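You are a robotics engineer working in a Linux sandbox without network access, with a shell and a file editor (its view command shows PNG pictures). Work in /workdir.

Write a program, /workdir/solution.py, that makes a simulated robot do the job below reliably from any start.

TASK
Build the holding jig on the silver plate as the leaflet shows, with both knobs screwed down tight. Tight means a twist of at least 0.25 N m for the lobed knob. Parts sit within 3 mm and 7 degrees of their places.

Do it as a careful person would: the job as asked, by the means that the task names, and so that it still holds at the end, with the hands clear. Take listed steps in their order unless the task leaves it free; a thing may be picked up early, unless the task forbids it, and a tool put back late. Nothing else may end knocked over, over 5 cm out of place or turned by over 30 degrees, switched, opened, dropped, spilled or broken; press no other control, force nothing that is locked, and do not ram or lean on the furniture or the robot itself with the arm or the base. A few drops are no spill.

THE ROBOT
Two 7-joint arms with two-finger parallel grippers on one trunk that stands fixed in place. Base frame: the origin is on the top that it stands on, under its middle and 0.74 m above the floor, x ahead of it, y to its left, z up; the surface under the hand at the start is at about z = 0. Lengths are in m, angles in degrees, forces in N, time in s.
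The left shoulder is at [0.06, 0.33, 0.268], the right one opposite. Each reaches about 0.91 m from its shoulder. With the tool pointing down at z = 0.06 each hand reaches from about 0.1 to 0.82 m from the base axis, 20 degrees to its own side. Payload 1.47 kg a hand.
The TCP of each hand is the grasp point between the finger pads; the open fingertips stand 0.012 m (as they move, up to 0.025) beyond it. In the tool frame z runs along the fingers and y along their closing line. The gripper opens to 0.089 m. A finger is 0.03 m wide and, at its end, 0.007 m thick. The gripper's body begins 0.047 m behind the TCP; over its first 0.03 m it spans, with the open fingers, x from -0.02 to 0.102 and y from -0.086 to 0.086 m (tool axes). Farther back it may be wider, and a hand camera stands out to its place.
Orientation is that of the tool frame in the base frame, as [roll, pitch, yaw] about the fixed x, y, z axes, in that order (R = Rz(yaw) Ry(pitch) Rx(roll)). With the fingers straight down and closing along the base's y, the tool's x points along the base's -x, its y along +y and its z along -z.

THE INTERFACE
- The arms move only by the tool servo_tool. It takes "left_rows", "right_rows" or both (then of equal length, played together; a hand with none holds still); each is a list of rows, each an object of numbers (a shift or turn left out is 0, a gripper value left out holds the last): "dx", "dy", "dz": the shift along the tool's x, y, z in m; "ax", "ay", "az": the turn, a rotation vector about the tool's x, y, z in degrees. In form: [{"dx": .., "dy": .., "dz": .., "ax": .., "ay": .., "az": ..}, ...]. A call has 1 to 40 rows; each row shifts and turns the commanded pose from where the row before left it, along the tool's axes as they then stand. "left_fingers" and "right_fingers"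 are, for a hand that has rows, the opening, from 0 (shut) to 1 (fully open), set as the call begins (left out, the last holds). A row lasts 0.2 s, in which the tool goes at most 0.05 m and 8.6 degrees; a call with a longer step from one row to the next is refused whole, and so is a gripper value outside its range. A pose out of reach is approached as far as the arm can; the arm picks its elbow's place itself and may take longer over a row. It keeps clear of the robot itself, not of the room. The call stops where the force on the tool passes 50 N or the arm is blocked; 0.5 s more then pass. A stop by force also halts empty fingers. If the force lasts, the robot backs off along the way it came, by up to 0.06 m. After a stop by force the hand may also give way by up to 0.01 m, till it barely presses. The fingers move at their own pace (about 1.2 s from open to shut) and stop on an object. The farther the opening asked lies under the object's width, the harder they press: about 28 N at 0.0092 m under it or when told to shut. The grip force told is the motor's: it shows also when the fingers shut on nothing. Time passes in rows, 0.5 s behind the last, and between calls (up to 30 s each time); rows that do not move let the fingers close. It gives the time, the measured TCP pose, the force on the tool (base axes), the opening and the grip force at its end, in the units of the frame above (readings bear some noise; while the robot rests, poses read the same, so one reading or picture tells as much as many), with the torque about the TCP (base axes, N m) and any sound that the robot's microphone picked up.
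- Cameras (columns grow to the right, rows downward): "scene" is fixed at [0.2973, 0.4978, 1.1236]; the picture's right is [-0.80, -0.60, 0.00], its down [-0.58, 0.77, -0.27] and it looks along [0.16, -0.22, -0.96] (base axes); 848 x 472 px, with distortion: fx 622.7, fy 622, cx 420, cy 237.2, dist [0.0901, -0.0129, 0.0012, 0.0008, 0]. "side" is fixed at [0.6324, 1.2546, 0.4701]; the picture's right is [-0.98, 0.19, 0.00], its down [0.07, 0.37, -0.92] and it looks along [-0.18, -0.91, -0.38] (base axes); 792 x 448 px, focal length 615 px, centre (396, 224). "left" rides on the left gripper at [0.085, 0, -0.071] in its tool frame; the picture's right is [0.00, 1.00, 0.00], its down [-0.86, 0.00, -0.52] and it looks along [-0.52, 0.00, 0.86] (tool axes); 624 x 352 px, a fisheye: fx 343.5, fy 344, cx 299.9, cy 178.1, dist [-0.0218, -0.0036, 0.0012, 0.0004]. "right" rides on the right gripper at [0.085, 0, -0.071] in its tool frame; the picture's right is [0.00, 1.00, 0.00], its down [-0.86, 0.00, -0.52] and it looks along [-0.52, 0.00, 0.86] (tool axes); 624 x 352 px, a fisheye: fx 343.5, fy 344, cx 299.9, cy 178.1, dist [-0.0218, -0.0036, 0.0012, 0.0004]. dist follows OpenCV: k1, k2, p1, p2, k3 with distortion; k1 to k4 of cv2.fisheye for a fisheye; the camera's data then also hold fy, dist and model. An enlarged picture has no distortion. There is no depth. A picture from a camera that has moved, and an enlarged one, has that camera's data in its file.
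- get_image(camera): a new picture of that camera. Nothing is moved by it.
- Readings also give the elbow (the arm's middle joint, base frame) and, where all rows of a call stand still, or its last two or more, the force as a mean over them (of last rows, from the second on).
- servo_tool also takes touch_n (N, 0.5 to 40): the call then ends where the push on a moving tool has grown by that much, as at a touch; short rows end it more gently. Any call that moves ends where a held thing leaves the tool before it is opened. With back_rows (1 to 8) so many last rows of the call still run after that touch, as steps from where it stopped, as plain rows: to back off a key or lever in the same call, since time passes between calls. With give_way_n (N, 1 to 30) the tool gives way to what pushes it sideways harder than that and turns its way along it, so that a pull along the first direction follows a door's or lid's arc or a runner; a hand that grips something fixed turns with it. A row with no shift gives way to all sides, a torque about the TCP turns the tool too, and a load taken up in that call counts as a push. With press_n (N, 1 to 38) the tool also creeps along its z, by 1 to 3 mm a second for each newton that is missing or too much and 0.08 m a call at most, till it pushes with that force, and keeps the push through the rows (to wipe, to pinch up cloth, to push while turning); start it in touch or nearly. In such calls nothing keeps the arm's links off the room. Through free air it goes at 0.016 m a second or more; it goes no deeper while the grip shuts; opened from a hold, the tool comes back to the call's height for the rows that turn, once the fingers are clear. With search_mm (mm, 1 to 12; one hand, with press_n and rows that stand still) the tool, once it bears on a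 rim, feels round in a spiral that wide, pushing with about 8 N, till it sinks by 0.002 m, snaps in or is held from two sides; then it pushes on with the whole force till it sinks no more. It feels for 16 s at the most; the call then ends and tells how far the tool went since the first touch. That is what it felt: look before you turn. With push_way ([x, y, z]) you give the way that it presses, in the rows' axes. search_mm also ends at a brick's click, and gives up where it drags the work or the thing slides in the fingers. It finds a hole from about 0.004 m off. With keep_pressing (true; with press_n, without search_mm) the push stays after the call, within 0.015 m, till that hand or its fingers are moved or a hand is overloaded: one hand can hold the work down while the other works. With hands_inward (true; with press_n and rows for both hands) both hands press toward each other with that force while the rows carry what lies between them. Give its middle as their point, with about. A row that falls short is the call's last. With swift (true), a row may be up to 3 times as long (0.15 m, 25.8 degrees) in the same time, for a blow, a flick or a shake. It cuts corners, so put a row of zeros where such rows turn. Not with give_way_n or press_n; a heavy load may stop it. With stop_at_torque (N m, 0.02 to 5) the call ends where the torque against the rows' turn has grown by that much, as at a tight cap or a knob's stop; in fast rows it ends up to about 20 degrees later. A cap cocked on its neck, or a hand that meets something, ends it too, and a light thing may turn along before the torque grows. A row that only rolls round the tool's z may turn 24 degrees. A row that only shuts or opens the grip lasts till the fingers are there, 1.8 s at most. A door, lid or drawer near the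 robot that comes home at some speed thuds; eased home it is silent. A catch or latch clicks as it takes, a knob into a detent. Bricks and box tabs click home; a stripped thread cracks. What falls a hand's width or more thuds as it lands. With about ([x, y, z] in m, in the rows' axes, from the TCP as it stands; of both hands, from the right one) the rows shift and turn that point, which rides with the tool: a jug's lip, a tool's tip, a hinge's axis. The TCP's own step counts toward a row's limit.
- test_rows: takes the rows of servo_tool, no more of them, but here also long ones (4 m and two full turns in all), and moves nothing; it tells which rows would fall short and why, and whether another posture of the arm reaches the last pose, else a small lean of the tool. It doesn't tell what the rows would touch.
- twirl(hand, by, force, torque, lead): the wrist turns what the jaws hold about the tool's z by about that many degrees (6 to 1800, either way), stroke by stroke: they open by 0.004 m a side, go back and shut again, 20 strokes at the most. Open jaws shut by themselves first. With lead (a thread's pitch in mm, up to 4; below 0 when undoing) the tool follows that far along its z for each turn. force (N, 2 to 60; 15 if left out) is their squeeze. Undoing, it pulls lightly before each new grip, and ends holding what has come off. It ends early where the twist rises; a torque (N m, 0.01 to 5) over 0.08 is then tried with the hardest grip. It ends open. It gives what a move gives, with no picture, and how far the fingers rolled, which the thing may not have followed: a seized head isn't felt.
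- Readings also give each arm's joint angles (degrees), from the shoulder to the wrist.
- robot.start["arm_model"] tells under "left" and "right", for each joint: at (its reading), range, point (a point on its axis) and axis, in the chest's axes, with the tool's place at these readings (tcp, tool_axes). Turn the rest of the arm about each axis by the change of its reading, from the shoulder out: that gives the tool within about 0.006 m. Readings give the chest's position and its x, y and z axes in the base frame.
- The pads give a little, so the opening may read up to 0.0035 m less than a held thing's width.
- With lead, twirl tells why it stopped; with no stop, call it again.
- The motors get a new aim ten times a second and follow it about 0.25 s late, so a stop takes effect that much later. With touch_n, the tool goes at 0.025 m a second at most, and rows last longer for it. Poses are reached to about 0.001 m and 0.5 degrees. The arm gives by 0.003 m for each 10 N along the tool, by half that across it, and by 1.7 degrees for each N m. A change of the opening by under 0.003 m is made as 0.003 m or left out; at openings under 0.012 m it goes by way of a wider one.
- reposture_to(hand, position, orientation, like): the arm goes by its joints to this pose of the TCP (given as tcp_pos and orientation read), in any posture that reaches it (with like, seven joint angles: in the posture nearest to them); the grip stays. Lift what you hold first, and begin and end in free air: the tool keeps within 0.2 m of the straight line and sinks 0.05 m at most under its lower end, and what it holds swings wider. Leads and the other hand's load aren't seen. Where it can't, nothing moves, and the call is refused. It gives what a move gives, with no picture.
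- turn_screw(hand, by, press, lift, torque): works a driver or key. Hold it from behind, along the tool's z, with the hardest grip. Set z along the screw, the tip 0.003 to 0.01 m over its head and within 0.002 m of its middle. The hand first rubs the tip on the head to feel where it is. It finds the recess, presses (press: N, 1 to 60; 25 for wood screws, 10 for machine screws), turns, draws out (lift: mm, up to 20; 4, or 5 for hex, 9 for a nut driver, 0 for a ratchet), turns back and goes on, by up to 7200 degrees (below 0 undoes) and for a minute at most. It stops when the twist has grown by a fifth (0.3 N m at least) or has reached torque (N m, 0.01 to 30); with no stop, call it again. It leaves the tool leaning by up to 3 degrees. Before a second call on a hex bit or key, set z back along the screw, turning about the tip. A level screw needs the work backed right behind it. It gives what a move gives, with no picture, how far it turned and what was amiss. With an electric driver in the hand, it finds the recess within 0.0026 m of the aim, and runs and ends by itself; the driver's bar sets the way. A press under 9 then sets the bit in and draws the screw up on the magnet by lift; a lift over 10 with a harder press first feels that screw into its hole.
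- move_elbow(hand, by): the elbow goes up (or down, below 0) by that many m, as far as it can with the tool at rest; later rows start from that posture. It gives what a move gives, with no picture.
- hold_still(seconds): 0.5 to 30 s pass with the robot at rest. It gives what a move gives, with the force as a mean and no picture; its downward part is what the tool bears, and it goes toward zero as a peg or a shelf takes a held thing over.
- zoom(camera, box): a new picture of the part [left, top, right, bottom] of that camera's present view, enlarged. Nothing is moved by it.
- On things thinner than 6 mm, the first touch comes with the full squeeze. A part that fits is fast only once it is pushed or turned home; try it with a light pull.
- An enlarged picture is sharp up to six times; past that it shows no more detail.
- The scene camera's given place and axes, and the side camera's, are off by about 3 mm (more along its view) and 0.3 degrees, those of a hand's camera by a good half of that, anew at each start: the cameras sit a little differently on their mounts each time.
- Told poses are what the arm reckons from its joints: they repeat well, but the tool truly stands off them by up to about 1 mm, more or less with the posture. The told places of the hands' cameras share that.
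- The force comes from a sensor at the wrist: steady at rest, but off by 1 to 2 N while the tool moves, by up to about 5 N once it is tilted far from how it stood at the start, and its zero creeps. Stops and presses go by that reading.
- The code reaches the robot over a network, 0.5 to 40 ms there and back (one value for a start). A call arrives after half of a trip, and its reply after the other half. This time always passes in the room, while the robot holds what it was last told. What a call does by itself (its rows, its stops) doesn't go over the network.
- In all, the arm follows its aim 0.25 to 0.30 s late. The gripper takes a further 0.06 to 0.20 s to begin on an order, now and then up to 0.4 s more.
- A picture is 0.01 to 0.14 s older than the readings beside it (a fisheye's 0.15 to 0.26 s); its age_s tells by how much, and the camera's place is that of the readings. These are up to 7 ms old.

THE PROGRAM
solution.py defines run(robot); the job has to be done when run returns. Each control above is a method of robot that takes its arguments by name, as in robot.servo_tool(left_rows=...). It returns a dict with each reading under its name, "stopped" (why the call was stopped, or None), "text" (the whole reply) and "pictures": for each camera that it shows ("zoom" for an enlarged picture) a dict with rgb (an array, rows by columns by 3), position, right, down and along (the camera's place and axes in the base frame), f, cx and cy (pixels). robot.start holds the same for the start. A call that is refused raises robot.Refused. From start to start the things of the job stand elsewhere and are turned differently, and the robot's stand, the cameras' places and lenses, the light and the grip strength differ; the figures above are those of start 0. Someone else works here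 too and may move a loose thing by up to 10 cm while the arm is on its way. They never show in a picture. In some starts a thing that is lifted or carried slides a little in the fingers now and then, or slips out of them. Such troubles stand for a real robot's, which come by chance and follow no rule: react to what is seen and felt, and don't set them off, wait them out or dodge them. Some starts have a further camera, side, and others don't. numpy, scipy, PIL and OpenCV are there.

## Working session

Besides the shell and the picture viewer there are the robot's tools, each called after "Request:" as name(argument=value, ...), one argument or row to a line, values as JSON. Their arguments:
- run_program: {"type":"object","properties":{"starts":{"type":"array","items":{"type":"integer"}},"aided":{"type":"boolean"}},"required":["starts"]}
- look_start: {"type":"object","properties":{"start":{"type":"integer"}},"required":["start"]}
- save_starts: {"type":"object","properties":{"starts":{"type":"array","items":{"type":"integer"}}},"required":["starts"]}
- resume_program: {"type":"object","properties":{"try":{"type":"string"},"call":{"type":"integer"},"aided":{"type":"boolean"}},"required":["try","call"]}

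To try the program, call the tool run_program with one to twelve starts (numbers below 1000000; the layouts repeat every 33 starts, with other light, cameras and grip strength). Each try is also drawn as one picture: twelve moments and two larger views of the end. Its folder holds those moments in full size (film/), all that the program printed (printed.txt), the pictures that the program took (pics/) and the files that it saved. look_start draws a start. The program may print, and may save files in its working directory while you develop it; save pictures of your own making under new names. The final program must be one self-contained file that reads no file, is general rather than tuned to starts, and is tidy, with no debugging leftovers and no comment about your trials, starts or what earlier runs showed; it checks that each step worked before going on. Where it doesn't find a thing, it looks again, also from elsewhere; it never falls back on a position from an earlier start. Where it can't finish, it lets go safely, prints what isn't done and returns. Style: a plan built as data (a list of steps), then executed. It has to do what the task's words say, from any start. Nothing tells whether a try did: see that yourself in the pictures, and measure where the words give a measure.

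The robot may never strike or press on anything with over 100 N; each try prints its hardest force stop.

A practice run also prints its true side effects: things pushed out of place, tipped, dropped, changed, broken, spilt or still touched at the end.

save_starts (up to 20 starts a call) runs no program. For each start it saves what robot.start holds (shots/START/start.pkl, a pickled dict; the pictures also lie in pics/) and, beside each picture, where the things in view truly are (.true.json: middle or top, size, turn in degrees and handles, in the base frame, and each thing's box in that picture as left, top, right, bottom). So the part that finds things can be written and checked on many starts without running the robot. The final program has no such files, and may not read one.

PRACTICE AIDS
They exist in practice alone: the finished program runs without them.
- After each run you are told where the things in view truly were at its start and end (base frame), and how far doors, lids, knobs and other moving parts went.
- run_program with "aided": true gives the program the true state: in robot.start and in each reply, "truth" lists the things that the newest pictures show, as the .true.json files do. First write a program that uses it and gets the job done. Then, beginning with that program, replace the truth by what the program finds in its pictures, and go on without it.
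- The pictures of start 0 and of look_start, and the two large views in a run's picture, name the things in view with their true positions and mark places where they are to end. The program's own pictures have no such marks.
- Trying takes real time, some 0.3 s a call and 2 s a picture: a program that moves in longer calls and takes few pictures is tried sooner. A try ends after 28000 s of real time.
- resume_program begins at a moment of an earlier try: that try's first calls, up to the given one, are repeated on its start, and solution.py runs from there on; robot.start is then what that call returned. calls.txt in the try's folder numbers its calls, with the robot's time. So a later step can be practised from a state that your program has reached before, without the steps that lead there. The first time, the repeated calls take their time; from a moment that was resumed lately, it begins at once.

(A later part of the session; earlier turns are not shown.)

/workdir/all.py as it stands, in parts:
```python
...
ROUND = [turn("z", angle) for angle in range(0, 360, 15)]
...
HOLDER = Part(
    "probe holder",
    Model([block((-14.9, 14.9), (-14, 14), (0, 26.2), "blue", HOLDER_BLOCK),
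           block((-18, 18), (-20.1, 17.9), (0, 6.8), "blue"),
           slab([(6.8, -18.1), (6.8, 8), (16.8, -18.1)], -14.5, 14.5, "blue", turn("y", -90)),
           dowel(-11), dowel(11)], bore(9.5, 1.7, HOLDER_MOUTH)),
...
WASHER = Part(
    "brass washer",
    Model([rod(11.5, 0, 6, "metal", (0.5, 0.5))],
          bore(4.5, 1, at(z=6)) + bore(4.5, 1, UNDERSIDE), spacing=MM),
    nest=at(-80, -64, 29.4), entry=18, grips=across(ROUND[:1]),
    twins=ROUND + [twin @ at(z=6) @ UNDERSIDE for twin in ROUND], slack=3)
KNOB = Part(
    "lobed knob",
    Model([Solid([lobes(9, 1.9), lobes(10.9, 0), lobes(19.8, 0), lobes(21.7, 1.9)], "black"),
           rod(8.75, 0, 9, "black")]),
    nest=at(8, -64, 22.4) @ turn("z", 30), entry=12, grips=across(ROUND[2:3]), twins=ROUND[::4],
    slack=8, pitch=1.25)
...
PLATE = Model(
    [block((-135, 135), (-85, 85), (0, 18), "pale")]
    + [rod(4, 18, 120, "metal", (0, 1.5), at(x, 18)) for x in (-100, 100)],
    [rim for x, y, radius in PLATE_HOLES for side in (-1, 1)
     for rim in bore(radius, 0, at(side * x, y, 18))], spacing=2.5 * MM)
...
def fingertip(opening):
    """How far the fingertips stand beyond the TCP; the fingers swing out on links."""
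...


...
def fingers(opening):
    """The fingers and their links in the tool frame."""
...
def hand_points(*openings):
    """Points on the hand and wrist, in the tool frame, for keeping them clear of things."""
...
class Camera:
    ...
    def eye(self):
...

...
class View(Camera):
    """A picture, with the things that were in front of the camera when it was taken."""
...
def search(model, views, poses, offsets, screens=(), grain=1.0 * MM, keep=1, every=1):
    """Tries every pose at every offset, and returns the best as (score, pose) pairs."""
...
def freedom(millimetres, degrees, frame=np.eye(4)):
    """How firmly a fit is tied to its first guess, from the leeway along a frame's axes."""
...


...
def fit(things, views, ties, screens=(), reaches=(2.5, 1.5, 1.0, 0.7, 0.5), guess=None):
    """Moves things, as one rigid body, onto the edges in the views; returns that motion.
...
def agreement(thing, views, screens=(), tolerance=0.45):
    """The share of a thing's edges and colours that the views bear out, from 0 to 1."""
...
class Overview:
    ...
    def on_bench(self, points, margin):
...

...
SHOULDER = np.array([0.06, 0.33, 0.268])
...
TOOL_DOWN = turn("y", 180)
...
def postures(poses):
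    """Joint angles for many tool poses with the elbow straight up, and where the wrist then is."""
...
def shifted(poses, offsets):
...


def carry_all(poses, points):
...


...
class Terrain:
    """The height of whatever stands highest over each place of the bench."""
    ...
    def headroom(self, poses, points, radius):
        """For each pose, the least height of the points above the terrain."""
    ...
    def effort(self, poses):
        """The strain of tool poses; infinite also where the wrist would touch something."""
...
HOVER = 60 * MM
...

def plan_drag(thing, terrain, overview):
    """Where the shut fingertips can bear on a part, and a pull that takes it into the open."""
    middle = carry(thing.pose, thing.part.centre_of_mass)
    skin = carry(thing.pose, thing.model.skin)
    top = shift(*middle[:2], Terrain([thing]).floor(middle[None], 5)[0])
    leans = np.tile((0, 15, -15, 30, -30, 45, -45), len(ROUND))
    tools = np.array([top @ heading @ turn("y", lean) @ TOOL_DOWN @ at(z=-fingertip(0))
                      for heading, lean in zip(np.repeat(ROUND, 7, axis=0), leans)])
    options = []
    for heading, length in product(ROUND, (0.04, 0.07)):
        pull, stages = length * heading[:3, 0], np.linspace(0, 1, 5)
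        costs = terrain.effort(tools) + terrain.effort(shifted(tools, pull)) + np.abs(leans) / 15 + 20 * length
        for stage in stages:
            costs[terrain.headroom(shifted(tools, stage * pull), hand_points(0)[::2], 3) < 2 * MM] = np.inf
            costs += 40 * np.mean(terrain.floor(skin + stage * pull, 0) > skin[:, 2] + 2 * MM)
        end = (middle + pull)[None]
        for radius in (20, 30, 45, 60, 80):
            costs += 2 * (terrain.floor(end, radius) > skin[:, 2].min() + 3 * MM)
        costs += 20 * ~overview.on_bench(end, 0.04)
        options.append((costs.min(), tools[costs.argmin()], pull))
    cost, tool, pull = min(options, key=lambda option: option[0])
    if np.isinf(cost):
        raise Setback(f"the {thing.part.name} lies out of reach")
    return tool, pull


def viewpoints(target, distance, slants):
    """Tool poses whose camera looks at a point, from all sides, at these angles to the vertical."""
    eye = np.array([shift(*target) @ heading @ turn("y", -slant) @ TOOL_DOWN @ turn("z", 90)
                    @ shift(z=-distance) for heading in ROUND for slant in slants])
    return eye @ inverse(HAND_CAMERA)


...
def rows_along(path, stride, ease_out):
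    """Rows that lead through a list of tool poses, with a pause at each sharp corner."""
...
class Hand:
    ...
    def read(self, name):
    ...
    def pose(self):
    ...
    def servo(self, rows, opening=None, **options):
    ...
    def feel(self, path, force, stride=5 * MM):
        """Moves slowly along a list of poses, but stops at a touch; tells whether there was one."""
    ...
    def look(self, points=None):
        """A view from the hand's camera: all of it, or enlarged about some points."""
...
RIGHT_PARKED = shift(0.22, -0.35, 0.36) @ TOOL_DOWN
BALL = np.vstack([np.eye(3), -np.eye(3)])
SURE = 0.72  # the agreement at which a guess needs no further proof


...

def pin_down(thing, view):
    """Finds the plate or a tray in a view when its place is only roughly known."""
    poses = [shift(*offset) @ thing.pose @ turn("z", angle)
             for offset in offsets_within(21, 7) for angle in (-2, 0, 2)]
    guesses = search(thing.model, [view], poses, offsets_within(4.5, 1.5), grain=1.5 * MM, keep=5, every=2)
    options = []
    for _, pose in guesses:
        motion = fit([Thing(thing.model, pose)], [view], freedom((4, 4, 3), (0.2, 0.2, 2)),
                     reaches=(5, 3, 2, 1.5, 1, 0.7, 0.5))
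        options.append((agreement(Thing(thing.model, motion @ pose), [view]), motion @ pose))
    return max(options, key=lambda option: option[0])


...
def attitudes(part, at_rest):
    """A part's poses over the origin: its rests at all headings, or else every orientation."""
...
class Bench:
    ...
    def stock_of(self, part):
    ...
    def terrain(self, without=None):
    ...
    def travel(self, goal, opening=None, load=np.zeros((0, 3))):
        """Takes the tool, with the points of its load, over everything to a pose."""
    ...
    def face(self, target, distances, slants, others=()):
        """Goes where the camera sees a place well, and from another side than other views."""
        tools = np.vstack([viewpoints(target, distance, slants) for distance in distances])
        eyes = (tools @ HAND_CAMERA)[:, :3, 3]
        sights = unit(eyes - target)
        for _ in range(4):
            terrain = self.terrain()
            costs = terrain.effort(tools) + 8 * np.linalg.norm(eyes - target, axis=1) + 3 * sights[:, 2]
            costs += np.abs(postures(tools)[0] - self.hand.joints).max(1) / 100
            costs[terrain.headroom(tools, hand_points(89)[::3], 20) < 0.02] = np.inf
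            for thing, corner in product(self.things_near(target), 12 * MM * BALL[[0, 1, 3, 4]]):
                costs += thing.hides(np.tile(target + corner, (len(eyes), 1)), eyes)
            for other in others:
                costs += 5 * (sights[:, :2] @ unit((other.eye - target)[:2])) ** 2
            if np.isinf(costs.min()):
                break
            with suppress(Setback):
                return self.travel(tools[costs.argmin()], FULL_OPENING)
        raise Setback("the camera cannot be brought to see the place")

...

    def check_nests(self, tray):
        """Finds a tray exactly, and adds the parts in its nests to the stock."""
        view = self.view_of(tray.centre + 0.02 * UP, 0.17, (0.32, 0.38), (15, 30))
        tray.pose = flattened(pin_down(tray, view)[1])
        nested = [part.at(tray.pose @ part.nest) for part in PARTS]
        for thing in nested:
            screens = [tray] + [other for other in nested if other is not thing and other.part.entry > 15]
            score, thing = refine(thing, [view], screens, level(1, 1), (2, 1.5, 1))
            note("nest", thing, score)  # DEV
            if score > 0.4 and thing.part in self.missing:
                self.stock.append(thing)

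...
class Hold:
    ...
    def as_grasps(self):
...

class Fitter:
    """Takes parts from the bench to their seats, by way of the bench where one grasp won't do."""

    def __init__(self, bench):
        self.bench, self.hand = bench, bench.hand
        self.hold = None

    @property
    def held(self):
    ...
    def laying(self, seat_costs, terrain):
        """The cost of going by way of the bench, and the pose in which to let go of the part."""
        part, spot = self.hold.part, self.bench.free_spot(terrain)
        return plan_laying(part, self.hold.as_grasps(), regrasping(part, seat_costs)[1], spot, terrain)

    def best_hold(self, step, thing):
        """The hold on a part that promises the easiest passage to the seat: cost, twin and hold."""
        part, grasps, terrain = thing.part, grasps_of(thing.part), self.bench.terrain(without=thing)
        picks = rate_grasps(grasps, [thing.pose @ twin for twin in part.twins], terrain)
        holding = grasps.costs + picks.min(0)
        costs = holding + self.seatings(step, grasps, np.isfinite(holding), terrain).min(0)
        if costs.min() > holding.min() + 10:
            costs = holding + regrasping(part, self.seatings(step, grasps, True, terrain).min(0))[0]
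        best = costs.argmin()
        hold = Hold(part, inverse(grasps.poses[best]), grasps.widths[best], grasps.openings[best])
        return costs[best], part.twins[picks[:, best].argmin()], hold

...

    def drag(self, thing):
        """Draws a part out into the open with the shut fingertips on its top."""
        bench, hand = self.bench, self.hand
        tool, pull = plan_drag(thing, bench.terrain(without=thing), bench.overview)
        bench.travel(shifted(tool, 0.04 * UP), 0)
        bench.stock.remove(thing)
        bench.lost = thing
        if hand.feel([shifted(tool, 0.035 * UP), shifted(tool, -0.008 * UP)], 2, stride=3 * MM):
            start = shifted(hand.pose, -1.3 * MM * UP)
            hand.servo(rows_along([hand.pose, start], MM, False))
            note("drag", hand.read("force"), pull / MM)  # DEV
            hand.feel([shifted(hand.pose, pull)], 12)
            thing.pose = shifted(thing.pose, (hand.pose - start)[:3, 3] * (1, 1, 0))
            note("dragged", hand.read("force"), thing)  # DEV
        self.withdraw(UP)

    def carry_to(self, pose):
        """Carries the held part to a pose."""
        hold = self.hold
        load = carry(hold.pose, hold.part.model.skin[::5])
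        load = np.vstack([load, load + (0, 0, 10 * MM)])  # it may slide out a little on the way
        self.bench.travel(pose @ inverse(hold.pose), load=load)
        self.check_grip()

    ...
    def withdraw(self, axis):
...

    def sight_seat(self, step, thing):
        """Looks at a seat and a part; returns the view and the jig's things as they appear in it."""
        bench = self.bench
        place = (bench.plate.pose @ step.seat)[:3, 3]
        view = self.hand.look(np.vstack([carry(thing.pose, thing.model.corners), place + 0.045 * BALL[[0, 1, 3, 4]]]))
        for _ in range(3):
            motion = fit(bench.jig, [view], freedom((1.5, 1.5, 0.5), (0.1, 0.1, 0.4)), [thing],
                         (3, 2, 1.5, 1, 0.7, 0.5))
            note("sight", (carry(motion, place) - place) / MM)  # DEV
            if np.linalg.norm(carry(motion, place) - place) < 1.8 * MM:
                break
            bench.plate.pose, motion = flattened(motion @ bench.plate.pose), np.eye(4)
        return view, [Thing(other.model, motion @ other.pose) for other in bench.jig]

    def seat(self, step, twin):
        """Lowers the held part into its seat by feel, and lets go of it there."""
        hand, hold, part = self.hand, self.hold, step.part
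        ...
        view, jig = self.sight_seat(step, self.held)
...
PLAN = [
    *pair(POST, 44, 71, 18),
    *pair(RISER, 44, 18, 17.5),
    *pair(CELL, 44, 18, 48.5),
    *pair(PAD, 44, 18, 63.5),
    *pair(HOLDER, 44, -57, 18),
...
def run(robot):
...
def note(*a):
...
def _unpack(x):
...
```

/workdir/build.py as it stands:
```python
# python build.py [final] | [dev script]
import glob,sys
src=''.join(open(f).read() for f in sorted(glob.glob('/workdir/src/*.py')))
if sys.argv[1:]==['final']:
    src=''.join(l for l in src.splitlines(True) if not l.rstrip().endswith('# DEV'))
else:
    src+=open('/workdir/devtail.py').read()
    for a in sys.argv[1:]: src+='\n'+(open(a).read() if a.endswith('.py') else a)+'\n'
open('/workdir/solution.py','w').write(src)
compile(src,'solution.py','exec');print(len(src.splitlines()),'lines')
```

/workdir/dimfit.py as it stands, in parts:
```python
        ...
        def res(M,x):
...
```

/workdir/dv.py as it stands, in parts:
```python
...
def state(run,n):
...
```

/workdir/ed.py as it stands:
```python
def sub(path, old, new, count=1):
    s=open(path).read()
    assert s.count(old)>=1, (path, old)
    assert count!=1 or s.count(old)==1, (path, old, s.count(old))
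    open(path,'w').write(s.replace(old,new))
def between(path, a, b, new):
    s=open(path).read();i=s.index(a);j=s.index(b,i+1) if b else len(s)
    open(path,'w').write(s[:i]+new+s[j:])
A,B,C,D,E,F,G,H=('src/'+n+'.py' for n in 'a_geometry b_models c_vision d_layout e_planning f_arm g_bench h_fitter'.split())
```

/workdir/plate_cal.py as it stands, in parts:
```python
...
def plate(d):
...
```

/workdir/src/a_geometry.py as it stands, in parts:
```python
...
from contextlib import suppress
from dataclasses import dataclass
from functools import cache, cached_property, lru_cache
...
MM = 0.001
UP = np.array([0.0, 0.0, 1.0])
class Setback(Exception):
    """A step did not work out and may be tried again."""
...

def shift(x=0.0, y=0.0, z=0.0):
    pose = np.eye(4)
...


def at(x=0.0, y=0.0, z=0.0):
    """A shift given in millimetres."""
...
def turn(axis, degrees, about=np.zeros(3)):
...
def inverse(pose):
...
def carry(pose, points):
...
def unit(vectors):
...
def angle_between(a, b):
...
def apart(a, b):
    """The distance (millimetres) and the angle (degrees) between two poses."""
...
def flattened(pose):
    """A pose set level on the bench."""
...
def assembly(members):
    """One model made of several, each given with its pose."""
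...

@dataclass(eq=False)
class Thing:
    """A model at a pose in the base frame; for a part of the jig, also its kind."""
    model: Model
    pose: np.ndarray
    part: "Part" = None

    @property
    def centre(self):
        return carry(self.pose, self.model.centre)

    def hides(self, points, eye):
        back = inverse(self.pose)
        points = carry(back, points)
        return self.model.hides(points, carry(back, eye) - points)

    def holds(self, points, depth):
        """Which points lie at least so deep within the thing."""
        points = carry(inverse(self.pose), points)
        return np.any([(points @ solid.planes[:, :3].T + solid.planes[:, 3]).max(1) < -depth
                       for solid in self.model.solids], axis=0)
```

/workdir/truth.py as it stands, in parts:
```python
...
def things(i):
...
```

```bash
cd /workdir && kill -- -$(cat /tmp/bash_jobs.1000/4b98be3aaa4f/pid); sleep 1; cat >> dv.py <<'E'
def records(path):
    with open(path+'/views.pkl','rb') as f:
        while True:
            try: yield pickle.load(f)
            except EOFError: return
def as_view(r):
    p=dict(r['picture']);p['rgb']=cv2.imdecode(p['rgb'],1)
    v=View(p,r['pose'],[Thing(fingers(round(r['gap'])),r['tool'])]);v.tool=r['tool'];v.things=[_unpack(x) for x in r['things']];v.t=r['t'];v.truth=r['truth'];v.gap=r['gap']
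    return v
class Views:
    def __init__(s,run): s.r=list(records(run if run.startswith('runs') else 'runs/'+run))
    def __getitem__(s,i): return as_view(s.r[i])
    def __len__(s): return len(s.r)
E
cat > t.py <<'E'
exec(open('dv.py').read())
@cache
def jig_of(step): return assembly([(PLATE,np.eye(4))]+[(s.part.model,s.seat) for s in PLAN[:step]])
def job(run,k):
    V=Views(run);out=[];step=0;seen=set();rng=np.random.default_rng(k)
    L=open(run+'/log.txt').read().splitlines();res=[]
    for l in L:
        if '=== STEP' in l: step=int(l.split()[4])
        if ' sight ' in l:
            i=int(l.split()[1][1:])
            if i not in seen: seen.add(i);out.append((i,step))
    for i,step in out[k%3::3]:
        v=V[i];plate=v.things[0];jig=jig_of(step)
        st=PLAN[step];held=any(f'#{i} hold' in l for l in L)
        v.screens.append(st.part.at(plate.pose@st.seat@at(z=(st.part.entry+20)*held)))
        def local(pose):
            m=fit([Thing(jig,pose)],[v],freedom((1.5,1.5,.5),(.1,.1,.4)),(),(3,2,1.5,1,.7,.5));return agreement(Thing(jig,m@pose),[v]),m@pose
        t=time.time();s0,p0=local(plate.pose);t0=time.time()-t
        a=rng.uniform(0,6.28);d=rng.uniform(4,16)*MM;bad=shift(d*np.cos(a),d*np.sin(a))@plate.pose@turn('z',rng.uniform(-2,2))
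        s1,p1=local(bad);t=time.time();s2,p2=pin_down(Thing(jig,bad),v);t2=time.time()-t
        err=lambda p:np.linalg.norm((p@st.seat)[:2,3]-(p0@st.seat)[:2,3])/MM
        res.append((int(run[-2:]),i,step,held,s0,s1,err(p1),s2,err(p2),apart(p2,p0)[1],t0,t2))
    return res
R=np.array(sum([job(f'runs/015_start{k}',n) for n,k in enumerate((33,35,37,39))],[]))
np.save('r.npy',R);print(R[np.argsort(R[:,2])])
E
timeout 550 python t.py
```

```text
[[ 33.    19.     0.     1.     0.76   0.51   7.35   0.77   1.37   0.1    0.04   0.18]
 [ 35.    18.     0.     0.     0.82   0.1   16.07   0.82   0.7    0.     0.04   0.14]
 [ 39.    22.     0.     1.     0.75   0.5    8.85   0.76   0.2    0.04   0.04   0.19]
 [ 37.    16.     1.     1.     0.84   0.16   9.66   0.83   1.31   0.22   0.04   0.22]
 [ 39.    26.     1.     0.     0.62   0.59   2.08   0.67   0.8    0.01   0.04   0.14]
 [ 33.    23.     1.     0.     0.82   0.07  15.85   0.82   4.17   0.01   0.03   0.14]
 [ 35.    23.     2.     1.     0.65   0.27   7.75   0.62   1.83   1.88   0.04   0.23]
 [ 37.    20.     2.     0.     0.42   0.07  12.31   0.43   2.79   2.99   0.04   0.21]
 [ 37.    28.     3.     1.     0.69   0.1    5.13   0.69   0.79   0.88   0.05   0.27]
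 [ 35.    30.     3.     0.     0.52   0.3    8.84   0.53   1.65   0.37   0.04   0.23]
 [ 33.    36.     3.     1.     0.68   0.36   9.36   0.69   0.24   0.05   0.04   0.29]
 [ 39.    37.     3.     1.     0.67   0.14   6.49   0.67   0.16   0.04   0.04   0.23]
 [ 37.    32.     4.     0.     0.63   0.1   10.78   0.67   0.04   0.08   0.05   0.32]
 [ 39.    41.     4.     0.     0.62   0.12   7.87   0.63   0.08   0.06   0.05   0.3 ]
 [ 33.    44.     4.     1.     0.58   0.09  14.66   0.59   0.16   0.26   0.05   0.33]
 [ 33.    48.     5.     0.     0.57   0.2    6.3    0.62   0.67   0.44   0.05   0.33]
 [ 35.    38.     5.     1.     0.69   0.18  15.18   0.69   0.15   0.07   0.06   0.39]
 [ 37.    37.     6.     1.     0.68   0.19  11.02   0.69   0.29   0.05   0.08   0.64]
 [ 35.    42.     6.     0.     0.73   0.17  12.28   0.73   0.84   0.08   0.07   0.55]
 [ 39.    46.     6.     1.     0.65   0.18  11.95   0.65   0.19   0.07   0.06   0.5 ]
 [ 39.    50.     7.     0.     0.65   0.2    8.23   0.65   0.37   0.04   0.05   0.38]
 [ 37.    41.     7.     0.     0.66   0.08  15.47   0.67   0.01   0.07   0.07   0.56]
 [ 33.    53.     7.     1.     0.72   0.21  13.95   0.74   0.62   0.11   0.07   0.49]
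 [ 33.    70.     8.     0.     0.67   0.19   8.58   0.69   1.49   0.11   0.04   0.28]
 [ 35.    49.     8.     1.     0.5    0.19   6.27   0.52   1.28   0.15   0.05   0.35]
 [ 39.    59.     9.     1.     0.57   0.32   5.45   0.6    0.5    0.14   0.05   0.33]
 [ 35.    57.     9.     0.     0.56   0.47   4.48   0.57   3.95   0.01   0.05   0.34]
 [ 37.    46.     9.     1.     0.66   0.5    2.45   0.74   0.38   0.54   0.06   0.42]
 [ 33.    95.    10.     1.     0.73   0.23   9.66   0.73   0.04   0.01   0.08   0.75]
 [ 33.    92.    10.     1.     0.75   0.33   9.88   0.76   0.39   0.1    0.07   0.61]
 [ 37.    50.    10.     1.     0.73   0.16  16.79   0.74   1.33   0.2    0.1    1.01]
 [ 33.    89.    10.     1.     0.68   0.33  11.74   0.71   0.65   0.16   0.08   0.75]
 [ 39.    63.    10.     0.     0.82   0.21  10.03   0.83   0.36   0.12   0.06   0.46]
 [ 35.    62.    11.     1.     0.76   0.23   6.17   0.76   0.02   0.04   0.11   0.96]
 [ 33.    99.    11.     0.     0.82   0.55   6.24   0.83   0.24   0.06   0.06   0.53]
 [ 37.    54.    11.     0.     0.8    0.16  14.41   0.81   0.18   0.07   0.08   0.68]
 [ 39.    68.    12.     1.     0.69   0.21  11.28   0.69   0.02   0.03   0.14   1.37]
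 [ 35.    66.    12.     0.     0.23   0.07  12.11   0.25   6.67   1.77   0.06   0.54]
 [ 39.    72.    13.     0.     0.65   0.55   2.53   0.7    3.94   0.14   0.06   0.52]
 [ 37.    59.    13.     1.     0.81   0.61   3.81   0.81   0.14   0.05   0.14   1.54]
 [ 33.   104.    13.     1.     0.8    0.17   9.49   0.81   0.47   0.03   0.08   0.8 ]
 [ 35.    71.    14.     1.     0.67   0.28   9.     0.68   0.12   0.05   0.11   1.09]
 [ 33.   108.    14.     0.     0.65   0.1   17.64   0.66   0.12   0.47   0.07   0.7 ]
 [ 37.    63.    14.     0.     0.59   0.12  16.72   0.63   0.13   0.3    0.1    0.92]
 [ 39.    77.    15.     1.     0.61   0.6    0.02   0.63   0.24   0.12   0.11   1.07]
 [ 35.    95.    15.     0.     0.58   0.19   5.9    0.66   1.98   0.55   0.1    1.05]
 [ 33.   113.    16.     1.     0.55   0.18  10.82   0.57   0.63   0.13   0.09   0.81]
 [ 39.    81.    16.     0.     0.53   0.21   6.55   0.55   1.24   0.6    0.08   0.81]
 [ 37.    68.    16.     1.     0.61   0.14  12.06   0.64   0.59   0.17   0.12   1.17]
 [ 35.   100.    17.     1.     0.59   0.15  14.39   0.63   0.05   0.23   0.18   1.83]
 [ 33.   117.    17.     0.     0.56   0.27   7.36   0.57   0.1    0.05   0.1    1.03]
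 [ 37.    72.    17.     0.     0.82   0.21   7.89   0.84   0.42   0.07   0.08   0.77]
 [ 39.    86.    18.     1.     0.62   0.15  14.88   0.63   0.24   0.09   0.1    1.  ]
 [ 37.    76.    18.     0.     0.56   0.11  15.64   0.63   0.6    0.3    0.12   0.96]
 [ 35.   104.    18.     0.     0.79   0.24   8.96   0.79   0.23   0.06   0.11   1.06]
 [ 33.   121.    18.     0.     0.57   0.16   6.17   0.59   0.41   0.03   0.09   0.86]
 [ 35.   110.    19.     0.     0.69   0.17  12.46   0.69   0.05   0.03   0.13   1.23]
 [ 33.   131.    19.     0.     0.58   0.15  15.23   0.6    2.31   0.51   0.09   1.04]
 [ 37.    82.    19.     0.     0.6    0.09  10.83   0.62   0.38   0.11   0.09   0.93]
 [ 39.    93.    19.     1.     0.7    0.15  14.92   0.72   0.44   0.08   0.11   1.01]]
```

```bash
cd /workdir && cat > e1.py <<'E'
from ed import *
between(G,'def pin_down(','@cache','''def pin_down(thing, view, screens=()):
    """Finds the plate or a tray in a view when its place is only roughly known."""
    poses = [shift(*offset) @ thing.pose @ turn("z", angle)
             for offset in offsets_within(21, 7) for angle in (-2, 0, 2)]
    guesses = search(thing.model, [view], poses, offsets_within(4.5, 1.5), screens, 1.5 * MM,
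                     keep=5, every=2)
    options = []
    for _, pose in guesses:
        pose = fit([Thing(thing.model, pose)], [view], freedom((4, 4, 3), (0.2, 0.2, 2)), screens,
                   (5, 3, 2, 1.5, 1, 0.7, 0.5)) @ pose
        options.append((agreement(Thing(thing.model, pose), [view], screens), pose))
    return best_of(options)


''')
sub(A,'''def shift(x=0.0''','''def best_of(options):
    """Of tuples that begin with a score, the one with the highest."""
    return max(options, key=lambda option: option[0])


def cheapest(options):
    """Of tuples that begin with a cost, the one with the lowest."""
    return min(options, key=lambda option: option[0])


def shift(x=0.0''')
sub(G,'''    def check_nests(self, tray):''','''    def jig_seen_in(self, view, place, screens):
        """The jig's things as a view shows them near a place; notes it if the plate has shifted."""
        model = assembly([(PLATE, np.eye(4))] + [(part.model, seat) for part, seat in self.built])
        for attempt in range(4):
            jig = Thing(model, self.plate.pose)
            motion = fit([jig], [view], freedom((1.5, 1.5, 0.5), (0.1, 0.1, 0.4)), screens, WIDE)
            score = agreement(Thing(model, motion @ jig.pose), [view], screens)
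            rival, pose = pin_down(jig, view, screens) if score < 0.6 and not attempt else (0, None)
            note("sight", (carry(motion, place) - place) / MM, score, rival)  # DEV
            if rival > max(score + 0.1, 0.45):
                self.plate.pose = flattened(pose)
            elif np.linalg.norm(carry(motion, place) - place) > 1.8 * MM:
                self.plate.pose = flattened(motion @ jig.pose)
            else:
                return [Thing(thing.model, motion @ thing.pose) for thing in self.jig]
        return self.jig

    def check_nests(self, tray):''')
sub(G,'''SURE = 0.72''','''WIDE = (3, 2, 1.5, 1, 0.7, 0.5)  # how many millimetres away a fit looks for edges, round by round
SURE = 0.72''')
between(H,'    def sight_seat(','    def seat(','''    def sight_seat(self, step, thing):
        """Looks at a seat and a part; gives the view and the jig's things as they appear in it."""
        place = (self.bench.plate.pose @ step.seat)[:3, 3]
        corners = carry(thing.pose, thing.model.corners)
        view = self.hand.look(np.vstack([corners, place + 0.045 * AROUND]))
        return view, self.bench.jig_seen_in(view, place, [thing])

''')
sub(G,'''BALL = np.vstack([np.eye(3), -np.eye(3)])
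''','''BALL = np.vstack([np.eye(3), -np.eye(3)])
AROUND = BALL[[0, 1, 3, 4]]
''')
sub(G,'12 * MM * BALL[[0, 1, 3, 4]]','12 * MM * AROUND')
E
python e1.py; sed -n '/STEP 14/,/STEP 16/p' runs/015_start35/log.txt | cut -c1-200; sed -n '/STEP 19/,$p' runs/015_start35/log.txt | cut -c1-200
```

```text
709 #69 === STEP 14 left clamp arm
709 #69 choose clamp arm[309.5 186.2 32.4 y-135.1 t0.0] 5.72 grasp (12.05 2.97 22.70) 10.00 69
714 #70 track clamp arm[310.1 186.9 32.0 y-135.1 t0.2] 0.79 (1.02 0.18)
720 #70 grip 68.90 69 (-0.86 0.37 0.15) (0.10 0.00 0.40)
726 #70 follow 1.61 0.51
726 #71 sight (0.69 -0.02 -0.09)
726 #71 hold 0.82 (-0.34 0.06 0.08) 0.68 slid 0.74 (-27.28 0.01 -3.91) 14.12
730 #71 felt 0.13
732 #71 pressed 0.13 (-1.40 -0.20 0.70)
735 #72 sight (0.58 0.11 0.02)
735 #72 measure 0.81 (-0.34 -0.29 -0.25) 0.96 0.81
735 #72 === STEP 15 right clamp arm
735 #72 choose clamp arm[737.3 613.4 32.3 y-135.1 t0.0] 7.24 grasp (16.16 0.00 27.26) 10.00 18
740 #73 track clamp arm[737.1 612.8 32.1 y-134.9 t0.0] 0.74 (0.66 0.20)
744 #73 grip 17.90 18 (0.57 -0.46 -0.86) (-0.10 0.00 0.40)
746 #73 SETBACK clamp arm the move was stopped in row 6 (left hand): the held thing left the tool; the commanded pose is now the measured one
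755 #73 sites (731.11 600.84 22.40) (626.44 499.45 22.40) (419.11 262.65 18.00) (207.86 80.87 22.40) (737.58 613.45 20.00)
762 #73 follow 2.39 0.32
770 #75 identify 2 clamp arm[736.3 611.1 31.7 y-136.6 t1.5] 0.79
770 #75 sites (626.44 499.45 22.40) (419.11 262.65 18.00) (207.86 80.87 22.40) (737.58 613.45 20.00)
770 #75 choose clamp arm[736.3 611.1 31.7 y-136.6 t1.5] 7.31 grasp (16.16 0.00 27.26) 10.00 18
777 #76 track clamp arm[735.9 611.0 31.5 y-136.6 t1.5] 0.75 (0.48 0.04)
782 #76 grip 17.90 18 (-0.01 -0.46 -0.50) (0.10 0.20 0.20)
784 #76 deliver inf 11.91 clamp arm[462.0 612.0 6.9 y120.0 t5.0]
790 #77 hold 0.73 (0.41 0.06 0.40) 0.21 slid 0.71 (-1.10 0.07 1.90) 1.34
794 #77 laid clamp arm[462.9 611.5 6.5 y119.8 t5.9] 0.11 0.97
796 #77 choose clamp arm[462.9 611.5 6.5 y119.8 t5.9] 4.65 grasp (16.16 -0.00 27.26) 10.00 18
802 #78 track clamp arm[462.7 610.9 6.5 y119.6 t6.0] 0.75 (0.74 0.28)
807 #78 grip 17.90 18 (0.37 0.26 -0.73) (0.10 0.00 0.30)
809 #78 deliver inf 11.90 clamp arm[462.0 612.0 6.9 y90.0 t5.0]
812 #79 hold 0.75 (-0.22 -0.31 -0.03) 0.21 slid 0.78 (-1.53 -0.31 1.48) 1.01
816 #79 laid clamp arm[462.5 611.8 6.5 y89.9 t5.9] 2.20 0.91
818 #79 choose clamp arm[462.5 611.8 6.5 y89.9 t5.9] 4.65 grasp (16.16 -0.00 27.26) 10.00 18
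820 #80 track clamp arm[462.5 611.8 6.4 y89.9 t6.0] 0.79 (0.17 0.16)
824 #80 grip 17.90 18 (0.63 0.52 -0.37) (0.40 -0.40 0.10)
826 #80 deliver inf 11.90 clamp arm[462.0 612.0 6.9 y90.0 t5.0]
828 #81 hold 0.76 (0.12 -0.31 0.16) 0.53 slid 0.78 (-0.80 -0.34 1.21) 1.17
833 #81 laid clamp arm[462.6 611.6 6.5 y89.8 t5.9] 0.30 0.95
835 #81 choose clamp arm[462.6 611.6 6.5 y89.8 t5.9] 4.65 grasp (16.16 -0.00 27.26) 10.00 18
837 #82 track clamp arm[462.6 611.8 6.4 y89.6 t6.0] 0.80 (0.27 0.23)
842 #82 grip 17.90 18 (-0.17 -0.81 0.08) (-0.10 -0.20 0.30)
843 #82 SETBACK clamp arm the move was stopped in row 7 (left hand): the held thing left the tool; the commanded pose is now the measured one
850 #82 sites (453.90 596.10 0.00) (626.44 499.45 22.40) (415.62 266.58 18.00) (207.86 80.87 22.40) (463.45 611.72 20.00)
855 #82 follow 2.51 0.14
858 #84 identify 2 clamp arm[474.7 601.9 37.9 y-79.1 t6.0] 0.20
858 #84 identify 2 clamp arm[455.3 606.0 6.5 y101.0 t6.0] 0.85
858 #84 sites (626.44 499.45 22.40) (415.62 266.58 18.00) (207.86 80.87 22.40) (463.45 611.72 20.00)
858 #84 choose clamp arm[455.3 606.0 6.5 y101.0 t6.0] 4.65 grasp (16.16 -0.00 27.26) 10.00 18
866 #85 track clamp arm[455.0 606.1 6.3 y100.8 t6.1] 0.79 (0.47 0.25)
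870 #85 grip 17.90 18 (-0.02 -0.21 -0.55) (-0.20 0.00 0.30)
872 #85 deliver inf 11.90 clamp arm[462.0 612.0 6.9 y90.0 t5.0]
874 #86 hold 0.77 (-0.50 -0.26 -0.24) 0.26 slid 0.79 (-1.80 -0.27 1.17) 1.03
879 #86 laid clamp arm[462.6 611.7 6.5 y89.9 t5.9] 0.70 0.97
881 #86 choose clamp arm[462.6 611.7 6.5 y89.9 t5.9] 4.65 grasp (16.16 -0.00 27.26) 10.00 18
883 #87 track clamp arm[462.9 611.8 6.4 y89.7 t5.9] 0.79 (0.33 0.18)
888 #87 grip 17.90 18 (-0.74 0.39 -0.42) (0.00 -0.40 0.30)
892 #87 SETBACK clamp arm the move was stopped in row 6 (left hand): the held thing left the tool; the commanded pose is now the measured one
899 #87 sites (351.01 554.24 0.00) (626.44 499.45 22.40) (415.91 266.20 18.00) (207.86 80.87 22.40) (443.32 504.49 20.00)
908 #89 identify 2 None 0
908 #89 identify 2 clamp arm[353.0 561.9 8.5 y88.0 t90.3] 0.66
908 #89 identify 2 clamp arm[353.3 561.9 8.8 y88.5 t93.7] 0.67
915 #90 identify 3 clamp arm[353.7 561.8 9.1 y87.5 t94.1] 0.62
915 #90 identify 3 clamp arm[353.2 561.8 8.6 y87.6 t90.7] 0.63
915 #90 identify 3 clamp arm[353.2 561.8 8.6 y87.6 t90.7] 0.63
915 #90 sites (626.44 499.45 22.40) (415.91 266.20 18.00) (207.86 80.87 22.40) (443.32 504.49 20.00)
915 #90 choose clamp arm[353.2 561.8 8.6 y87.6 t90.7] 23.66 grasp (12.05 -17.13 5.88) 90.00 69
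926 #91 track clamp arm[352.5 561.9 8.3 y87.7 t90.4] 0.69 (0.75 0.37)
932 #91 grip 69.20 69 (-1.35 0.30 0.50) (-0.50 0.20 0.30)
934 #91 deliver inf 19.04 clamp arm[462.0 612.0 9.7 y-150.0 t55.0]
938 #92 hold 0.70 (-0.34 0.05 0.40) 0.48 slid 0.72 (-1.03 -0.01 1.09) 1.33
943 #92 laid clamp arm[460.6 613.0 8.8 y-149.7 t51.5] 0.61 3.80
945 #92 choose clamp arm[460.6 613.0 8.8 y-149.7 t51.5] 9.40 grasp (12.05 -6.97 25.08) 40.00 69
948 #93 track clamp arm[459.2 614.4 8.8 y-149.6 t51.2] 0.61 (2.05 0.28)
953 #93 grip 68.90 69 (-0.18 0.13 -0.03) (0.10 -0.10 0.20)
961 #94 sight (1.07 0.23 -0.15)
961 #94 hold 0.82 (0.21 0.02 -0.03) 2.45 slid 0.85 (-0.05 -0.02 3.83) 12.44
966 #94 felt 0.05
968 #94 pressed 0.06 (-0.70 -0.20 0.60)
970 #95 sight (1.00 0.57 -0.22)
970 #95 measure 0.83 (-0.36 0.44 -0.28) 1.23 0.83
970 #95 === STEP 16 left brass washer
1248 #105 === STEP 19 right lobed knob
1248 #105 choose lobed knob[199.1 165.7 33.3 y-105.1 t0.0] 12.76 grasp (-5.48 -3.16 31.12) 20.00 38
1252 #105 follow 1.71 0.36
1252 #106 track lobed knob[199.0 164.5 33.3 y75.0 t0.2] 0.78 (1.18 0.21)
1257 #106 grip 36.70 38 (0.30 0.05 -0.48) (-0.40 -0.60 0.10)
1259 #106 deliver inf 9.53 lobed knob[462.0 612.0 10.9 y-90.0 t0.0]
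1268 #107 hold 0.71 (-0.26 -0.15 0.33) 1.56 slid 0.75 (-3.44 -0.11 3.64) 0.69
1272 #107 laid lobed knob[462.4 612.5 10.9 y-89.9 t0.0] 0.10 0.17
1274 #107 choose lobed knob[462.4 612.5 10.9 y-89.9 t0.0] 2.14 grasp (-0.00 -0.00 28.90) 0.00 38
1276 #108 track lobed knob[462.6 611.5 11.2 y-90.1 t0.2] 0.80 (1.09 0.30)
1281 #108 grip 36.40 38 (0.22 0.22 0.63) (-0.40 -0.40 0.70)
1292 #108 follow 1.65 0.55
1292 #109 sight (0.41 -0.04 -0.00)
1292 #109 hold 0.74 (0.21 -0.24 0.75) 0.79 slid 0.74 (-0.25 -0.25 1.19) 0.44
1295 #109 felt 6.73
1297 #109 pressed 6.43 (0.60 -0.80 0.00)
1300 #110 sight (0.30 0.18 -0.03)
1300 #110 measure 0.84 (0.26 -0.36 6.71) 44.28 0.84
1370 #110 twirl 1800.00 None 2.08
1434 #110 twirl 1800.00 None 5.58
1470 #110 twirl 1479.84 the twist at the wrist rose to the torque asked for 6.08
1472 #111 sight (0.55 0.32 -0.12)
1472 #111 measure 0.87 (-0.21 0.33 -0.13) 23.00 0.87
```

```bash
cd /workdir && cat > e1.py <<'E'
from ed import *
between(E,'def plan_drag(','def viewpoints(','''@cache
def shut_fingertips():
    """Tool poses whose shut fingers just touch the origin from above, and how far each leans."""
    leans = (0, 15, -15, 30, -30, 45, -45)
    tools = np.array([heading @ turn("y", lean) @ TOOL_DOWN @ at(z=-fingertip(0))
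                      for heading, lean in product(ROUND, leans)])
    lowest = carry_all(tools, hand_points(0))[..., 2].min(1)
    return shifted(tools, -lowest[:, None] * UP), np.abs(np.tile(leans, len(ROUND)))


def plan_drag(thing, terrain, overview):
    """How shut fingertips can draw a part into the open: from behind it, or else by its top.

    Gives the tool's first and last pose, and whether it bears on the top.
    """
    middle = carry(thing.pose, thing.part.centre_of_mass)
    skin, alone = carry(thing.pose, thing.model.skin), Terrain([thing])
    floor, top = skin[:, 2].min(), alone.floor(middle[None], 5)[0]
    (tips, leans), points = shut_fingertips(), hand_points(0)[::2]
    options, stages = [], np.linspace(0, 1, 6)
    for heading, length in product(ROUND, (0.04, 0.07)):
        way = heading[:3, 0]
        end = (middle + length * way)[None]
        cost = 20 * length + 20 * ~overview.on_bench(end, 0.04)[0]
        cost += 40 * max(abs(np.linalg.norm((end[0] - SHOULDER)[:2]) - 0.48) - 0.15, 0)
        for stage in stages:
            cost += 40 * np.mean(terrain.floor(skin + stage * length * way, 0) > skin[:, 2] + 2 * MM)
        for radius in (20, 30, 45, 60, 80):
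            cost += 2 * (terrain.floor(end, radius)[0] > floor + 3 * MM)
        rear = ((middle - skin) @ way).max()
        for behind in (0, rear + 0.02, rear + 0.04):
            height = floor + 3 * MM if behind else top
            starts = shifted(tips, np.r_[(middle - behind * way)[:2], height])
            pull = (length + max(behind - rear - 0.01, 0)) * way
            costs = terrain.effort(starts) + terrain.effort(shifted(starts, pull)) + leans / 15
            checks = [(alone, 0)] * (behind > 0) + [(terrain, stage) for stage in stages]
            for obstacles, stage in checks:
                left = np.flatnonzero(np.isfinite(costs))
                room = obstacles.headroom(shifted(starts[left], stage * pull), points, 3)
                costs[left[room < 2 * MM]] = np.inf
            start = starts[costs.argmin()]
            options.append((cost + costs.min() + (30 * behind or 6), start, shifted(start, pull), not behind))
    cost, *drag = cheapest(options)
    if np.isinf(cost):
        raise Setback(f"the {thing.part.name} lies out of reach")
    return drag


''')
between(H,'    def drag(self','    def carry_to(','''    def drag(self, thing):
        """Draws a part out into the open with the shut fingertips."""
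        bench, hand = self.bench, self.hand
        start, end, on_top = plan_drag(thing, bench.terrain(without=thing), bench.overview)
        bench.travel(shifted(start, HOVER * UP), 0)
        bench.stock.remove(thing)
        bench.shunned.append(start)
        bench.lost, pull, idle = thing, (end - start)[:3, 3], hand.read("force")[2]
        hand.feel([shifted(start, 0.055 * UP), shifted(start, -0.008 * on_top * UP)], 2, 3 * MM)
        for _ in range(4 * on_top):
            if hand.read("force")[2] < idle + 4:
                hand.servo(rows_along([hand.pose, shifted(hand.pose, -MM * UP)], MM, False))
        note("drag", on_top, hand.read("force"), pull / MM)  # DEV
        hand.feel([shifted(hand.pose, pull)], 12)
        thing.pose = shifted(thing.pose, 0.04 * unit(pull))
        note("dragged", hand.read("force"), thing)  # DEV
        hand.feel([shifted(hand.pose, 0.01 * (UP - unit(pull)))], 12)
        self.withdraw(UP)

''')
between(H,'@dataclass\nclass Hold:','class Fitter','''@dataclass
class Hold:
    """A part between the fingers."""
    part: Part
    grasp: Grasps     # the one that was meant
    pose: np.ndarray  # of the part in the tool frame, as far as it is known
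    failures: int = 0

    @property
    def width(self):
        return self.grasp.widths[0]

    @property
    def opening(self):
        return self.grasp.openings[0]

    def as_grasp(self):
        """The grasp that was meant, or else the one that has come of it."""
        distance, angle = apart(inverse(self.pose), self.grasp.poses[0])
        if distance < 1.6 and angle < 2.5:
            return self.grasp
        return replace(self.grasp, poses=inverse(self.pose)[None])


''')
sub(H,'as_grasps()','as_grasp()',2)
sub(H,'hold = Hold(part, inverse(grasps.poses[best]), grasps.widths[best], grasps.openings[best])','hold = Hold(part, grasps[[best]], inverse(grasps.poses[best]))')
sub(A,'from dataclasses import dataclass','from dataclasses import dataclass, replace')
E
python e1.py; cat > t.py <<'E'
exec(open('dv.py').read())
b=state('015_start45',9);step=PLAN[9]
th=b.stock_of(HOLDER)[0]
t=time.time();s,e,top=plan_drag(th,b.terrain(without=th),b.overview);print(time.time()-t,s,(e-s)[:3,3],top,postures(s[None])[0])
f=Fitter.__new__(Fitter);f.bench=b
th.pose=shifted(th.pose,0.06*unit((e-s)[:3,3]));print(f.best_hold(step,th)[0])
# random drops of several parts over the late jig
rng=np.random.default_rng(0)
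b=state('015_start35',16)
f.bench=b
for part,step in ((WASHER,PLAN[16]),(KNOB,PLAN[18])):
  n=0
  while n<14:
    p=rng.uniform((-130,-80),(130,80));a=attitudes(part,True);pose=b.plate.pose@at(*p,18)@a[rng.integers(len(a))]
    th=part.at(pose);sk=carry(pose,part.model.skin)
    if any(o.holds(sk,-0.0005).any() for o in b.jig[1:]) : continue
    n+=1;b.stock.append(th);c=f.best_hold(step,th)[0];msg=''
    if np.isinf(c):
        try: s,e,top=plan_drag(th,b.terrain(without=th),b.overview);msg=f'drag top={top} {((inverse(b.plate.pose)[:3,:3]@(e-s)[:3,3])/MM).round()} lean {angle_between(s[:3,2],-UP):.0f}'
        except Setback: msg='NODRAG'
    print(part.name,p.round(),round(angle_between(pose[:3,2],UP)),round(c,1),msg);b.stock.remove(th)
E
timeout 550 python t.py
```

```text
Traceback (most recent call last):
  File "/workdir/t.py", line 4, in <module>
    t=time.time();s,e,top=plan_drag(th,b.terrain(without=th),b.overview);print(time.time()-t,s,(e-s)[:3,3],top,postures(s[None])[0])
                          ~~~~~~~~~^^^^^^^^^^^^^^^^^^^^^^^^^^^^^^^^^^^^^
  File "/workdir/all.py", line 1289, in plan_drag
    checks = [(alone, 0)] * (behind > 0) + [(terrain, stage) for stage in stages]
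             ~~~~~~~~~~~~~^~~~~~~~~~~~~~
TypeError: can't multiply sequence by non-int of type 'numpy.bool'
```

```bash
cd /workdir && cat > e1.py <<'E'
from ed import *
sub(E,'''checks = [(alone, 0)] * (behind > 0) + [(terrain, stage) for stage in stages]''','''checks = [(alone if behind else terrain, 0)] + [(terrain, stage) for stage in stages]''')
E
python e1.py; timeout 550 python t.py
```

```text
0.6823763847351074 [[ 0.61  0.71  0.35  0.82]
 [ 0.61 -0.71  0.35  0.41]
 [ 0.5   0.   -0.87  0.06]
 [ 0.    0.    0.    1.  ]] [-0.07 -0.02  0.  ] True [[ -2.13  58.43   0.    63.37 -32.07  39.85  64.48]]
27.63391994656274
brass washer [-126.   50.] 0 13.8 
brass washer [11. 70.] 90 25.9 
brass washer [ 82. -80.] 90 24.1 
brass washer [-84.  58.] 0 inf drag top=True [-0. 70.  0.] lean 15
brass washer [-52. -12.] 90 inf NODRAG
brass washer [-123.  -60.] 0 9.9 
brass washer [-30.  80.] 90 20.6 
brass washer [ 49. -18.] 90 inf NODRAG
brass washer [113. -23.] 90 31.7 
brass washer [ 19. -29.] 90 inf drag top=True [-18. -68.   0.] lean 45
brass washer [-42. -17.] 90 inf NODRAG
brass washer [101. -44.] 90 29.1 
brass washer [-108.   53.] 90 inf drag top=True [18. 68.  0.] lean 0
brass washer [ 75. -42.] 90 inf drag top=True [ 35. -20.   0.] lean 15
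lobed knob [-115.  -26.] 90 inf drag top=True [  0. -40.   0.] lean 0
lobed knob [ 74. -14.] 48 inf drag top=True [ 35. -20.   0.] lean 0
lobed knob [111.  75.] 90 21.5 
lobed knob [95. 77.] 180 35.4 
lobed knob [119. -56.] 48 15.5 
lobed knob [101.  52.] 90 inf drag top=True [-0. 70.  0.] lean 30
lobed knob [ -5. -43.] 90 inf drag top=False [-0. 50.  0.] lean 0
lobed knob [110. -37.] 90 inf drag top=False [-35. -35.   0.] lean 0
lobed knob [10. -9.] 53 inf drag top=True [-10.  39.   0.] lean 0
lobed knob [ 3. 69.] 53 inf drag top=False [-0. 50.  0.] lean 0
lobed knob [ 89. -69.] 0 8.1 
lobed knob [-98. -34.] 53 inf drag top=True [-20. -35.   0.] lean 0
lobed knob [-23.  51.] 90 inf drag top=True [18. 68.  0.] lean 0
lobed knob [119. -21.] 48 inf drag top=True [-10. -39.   0.] lean 0
```

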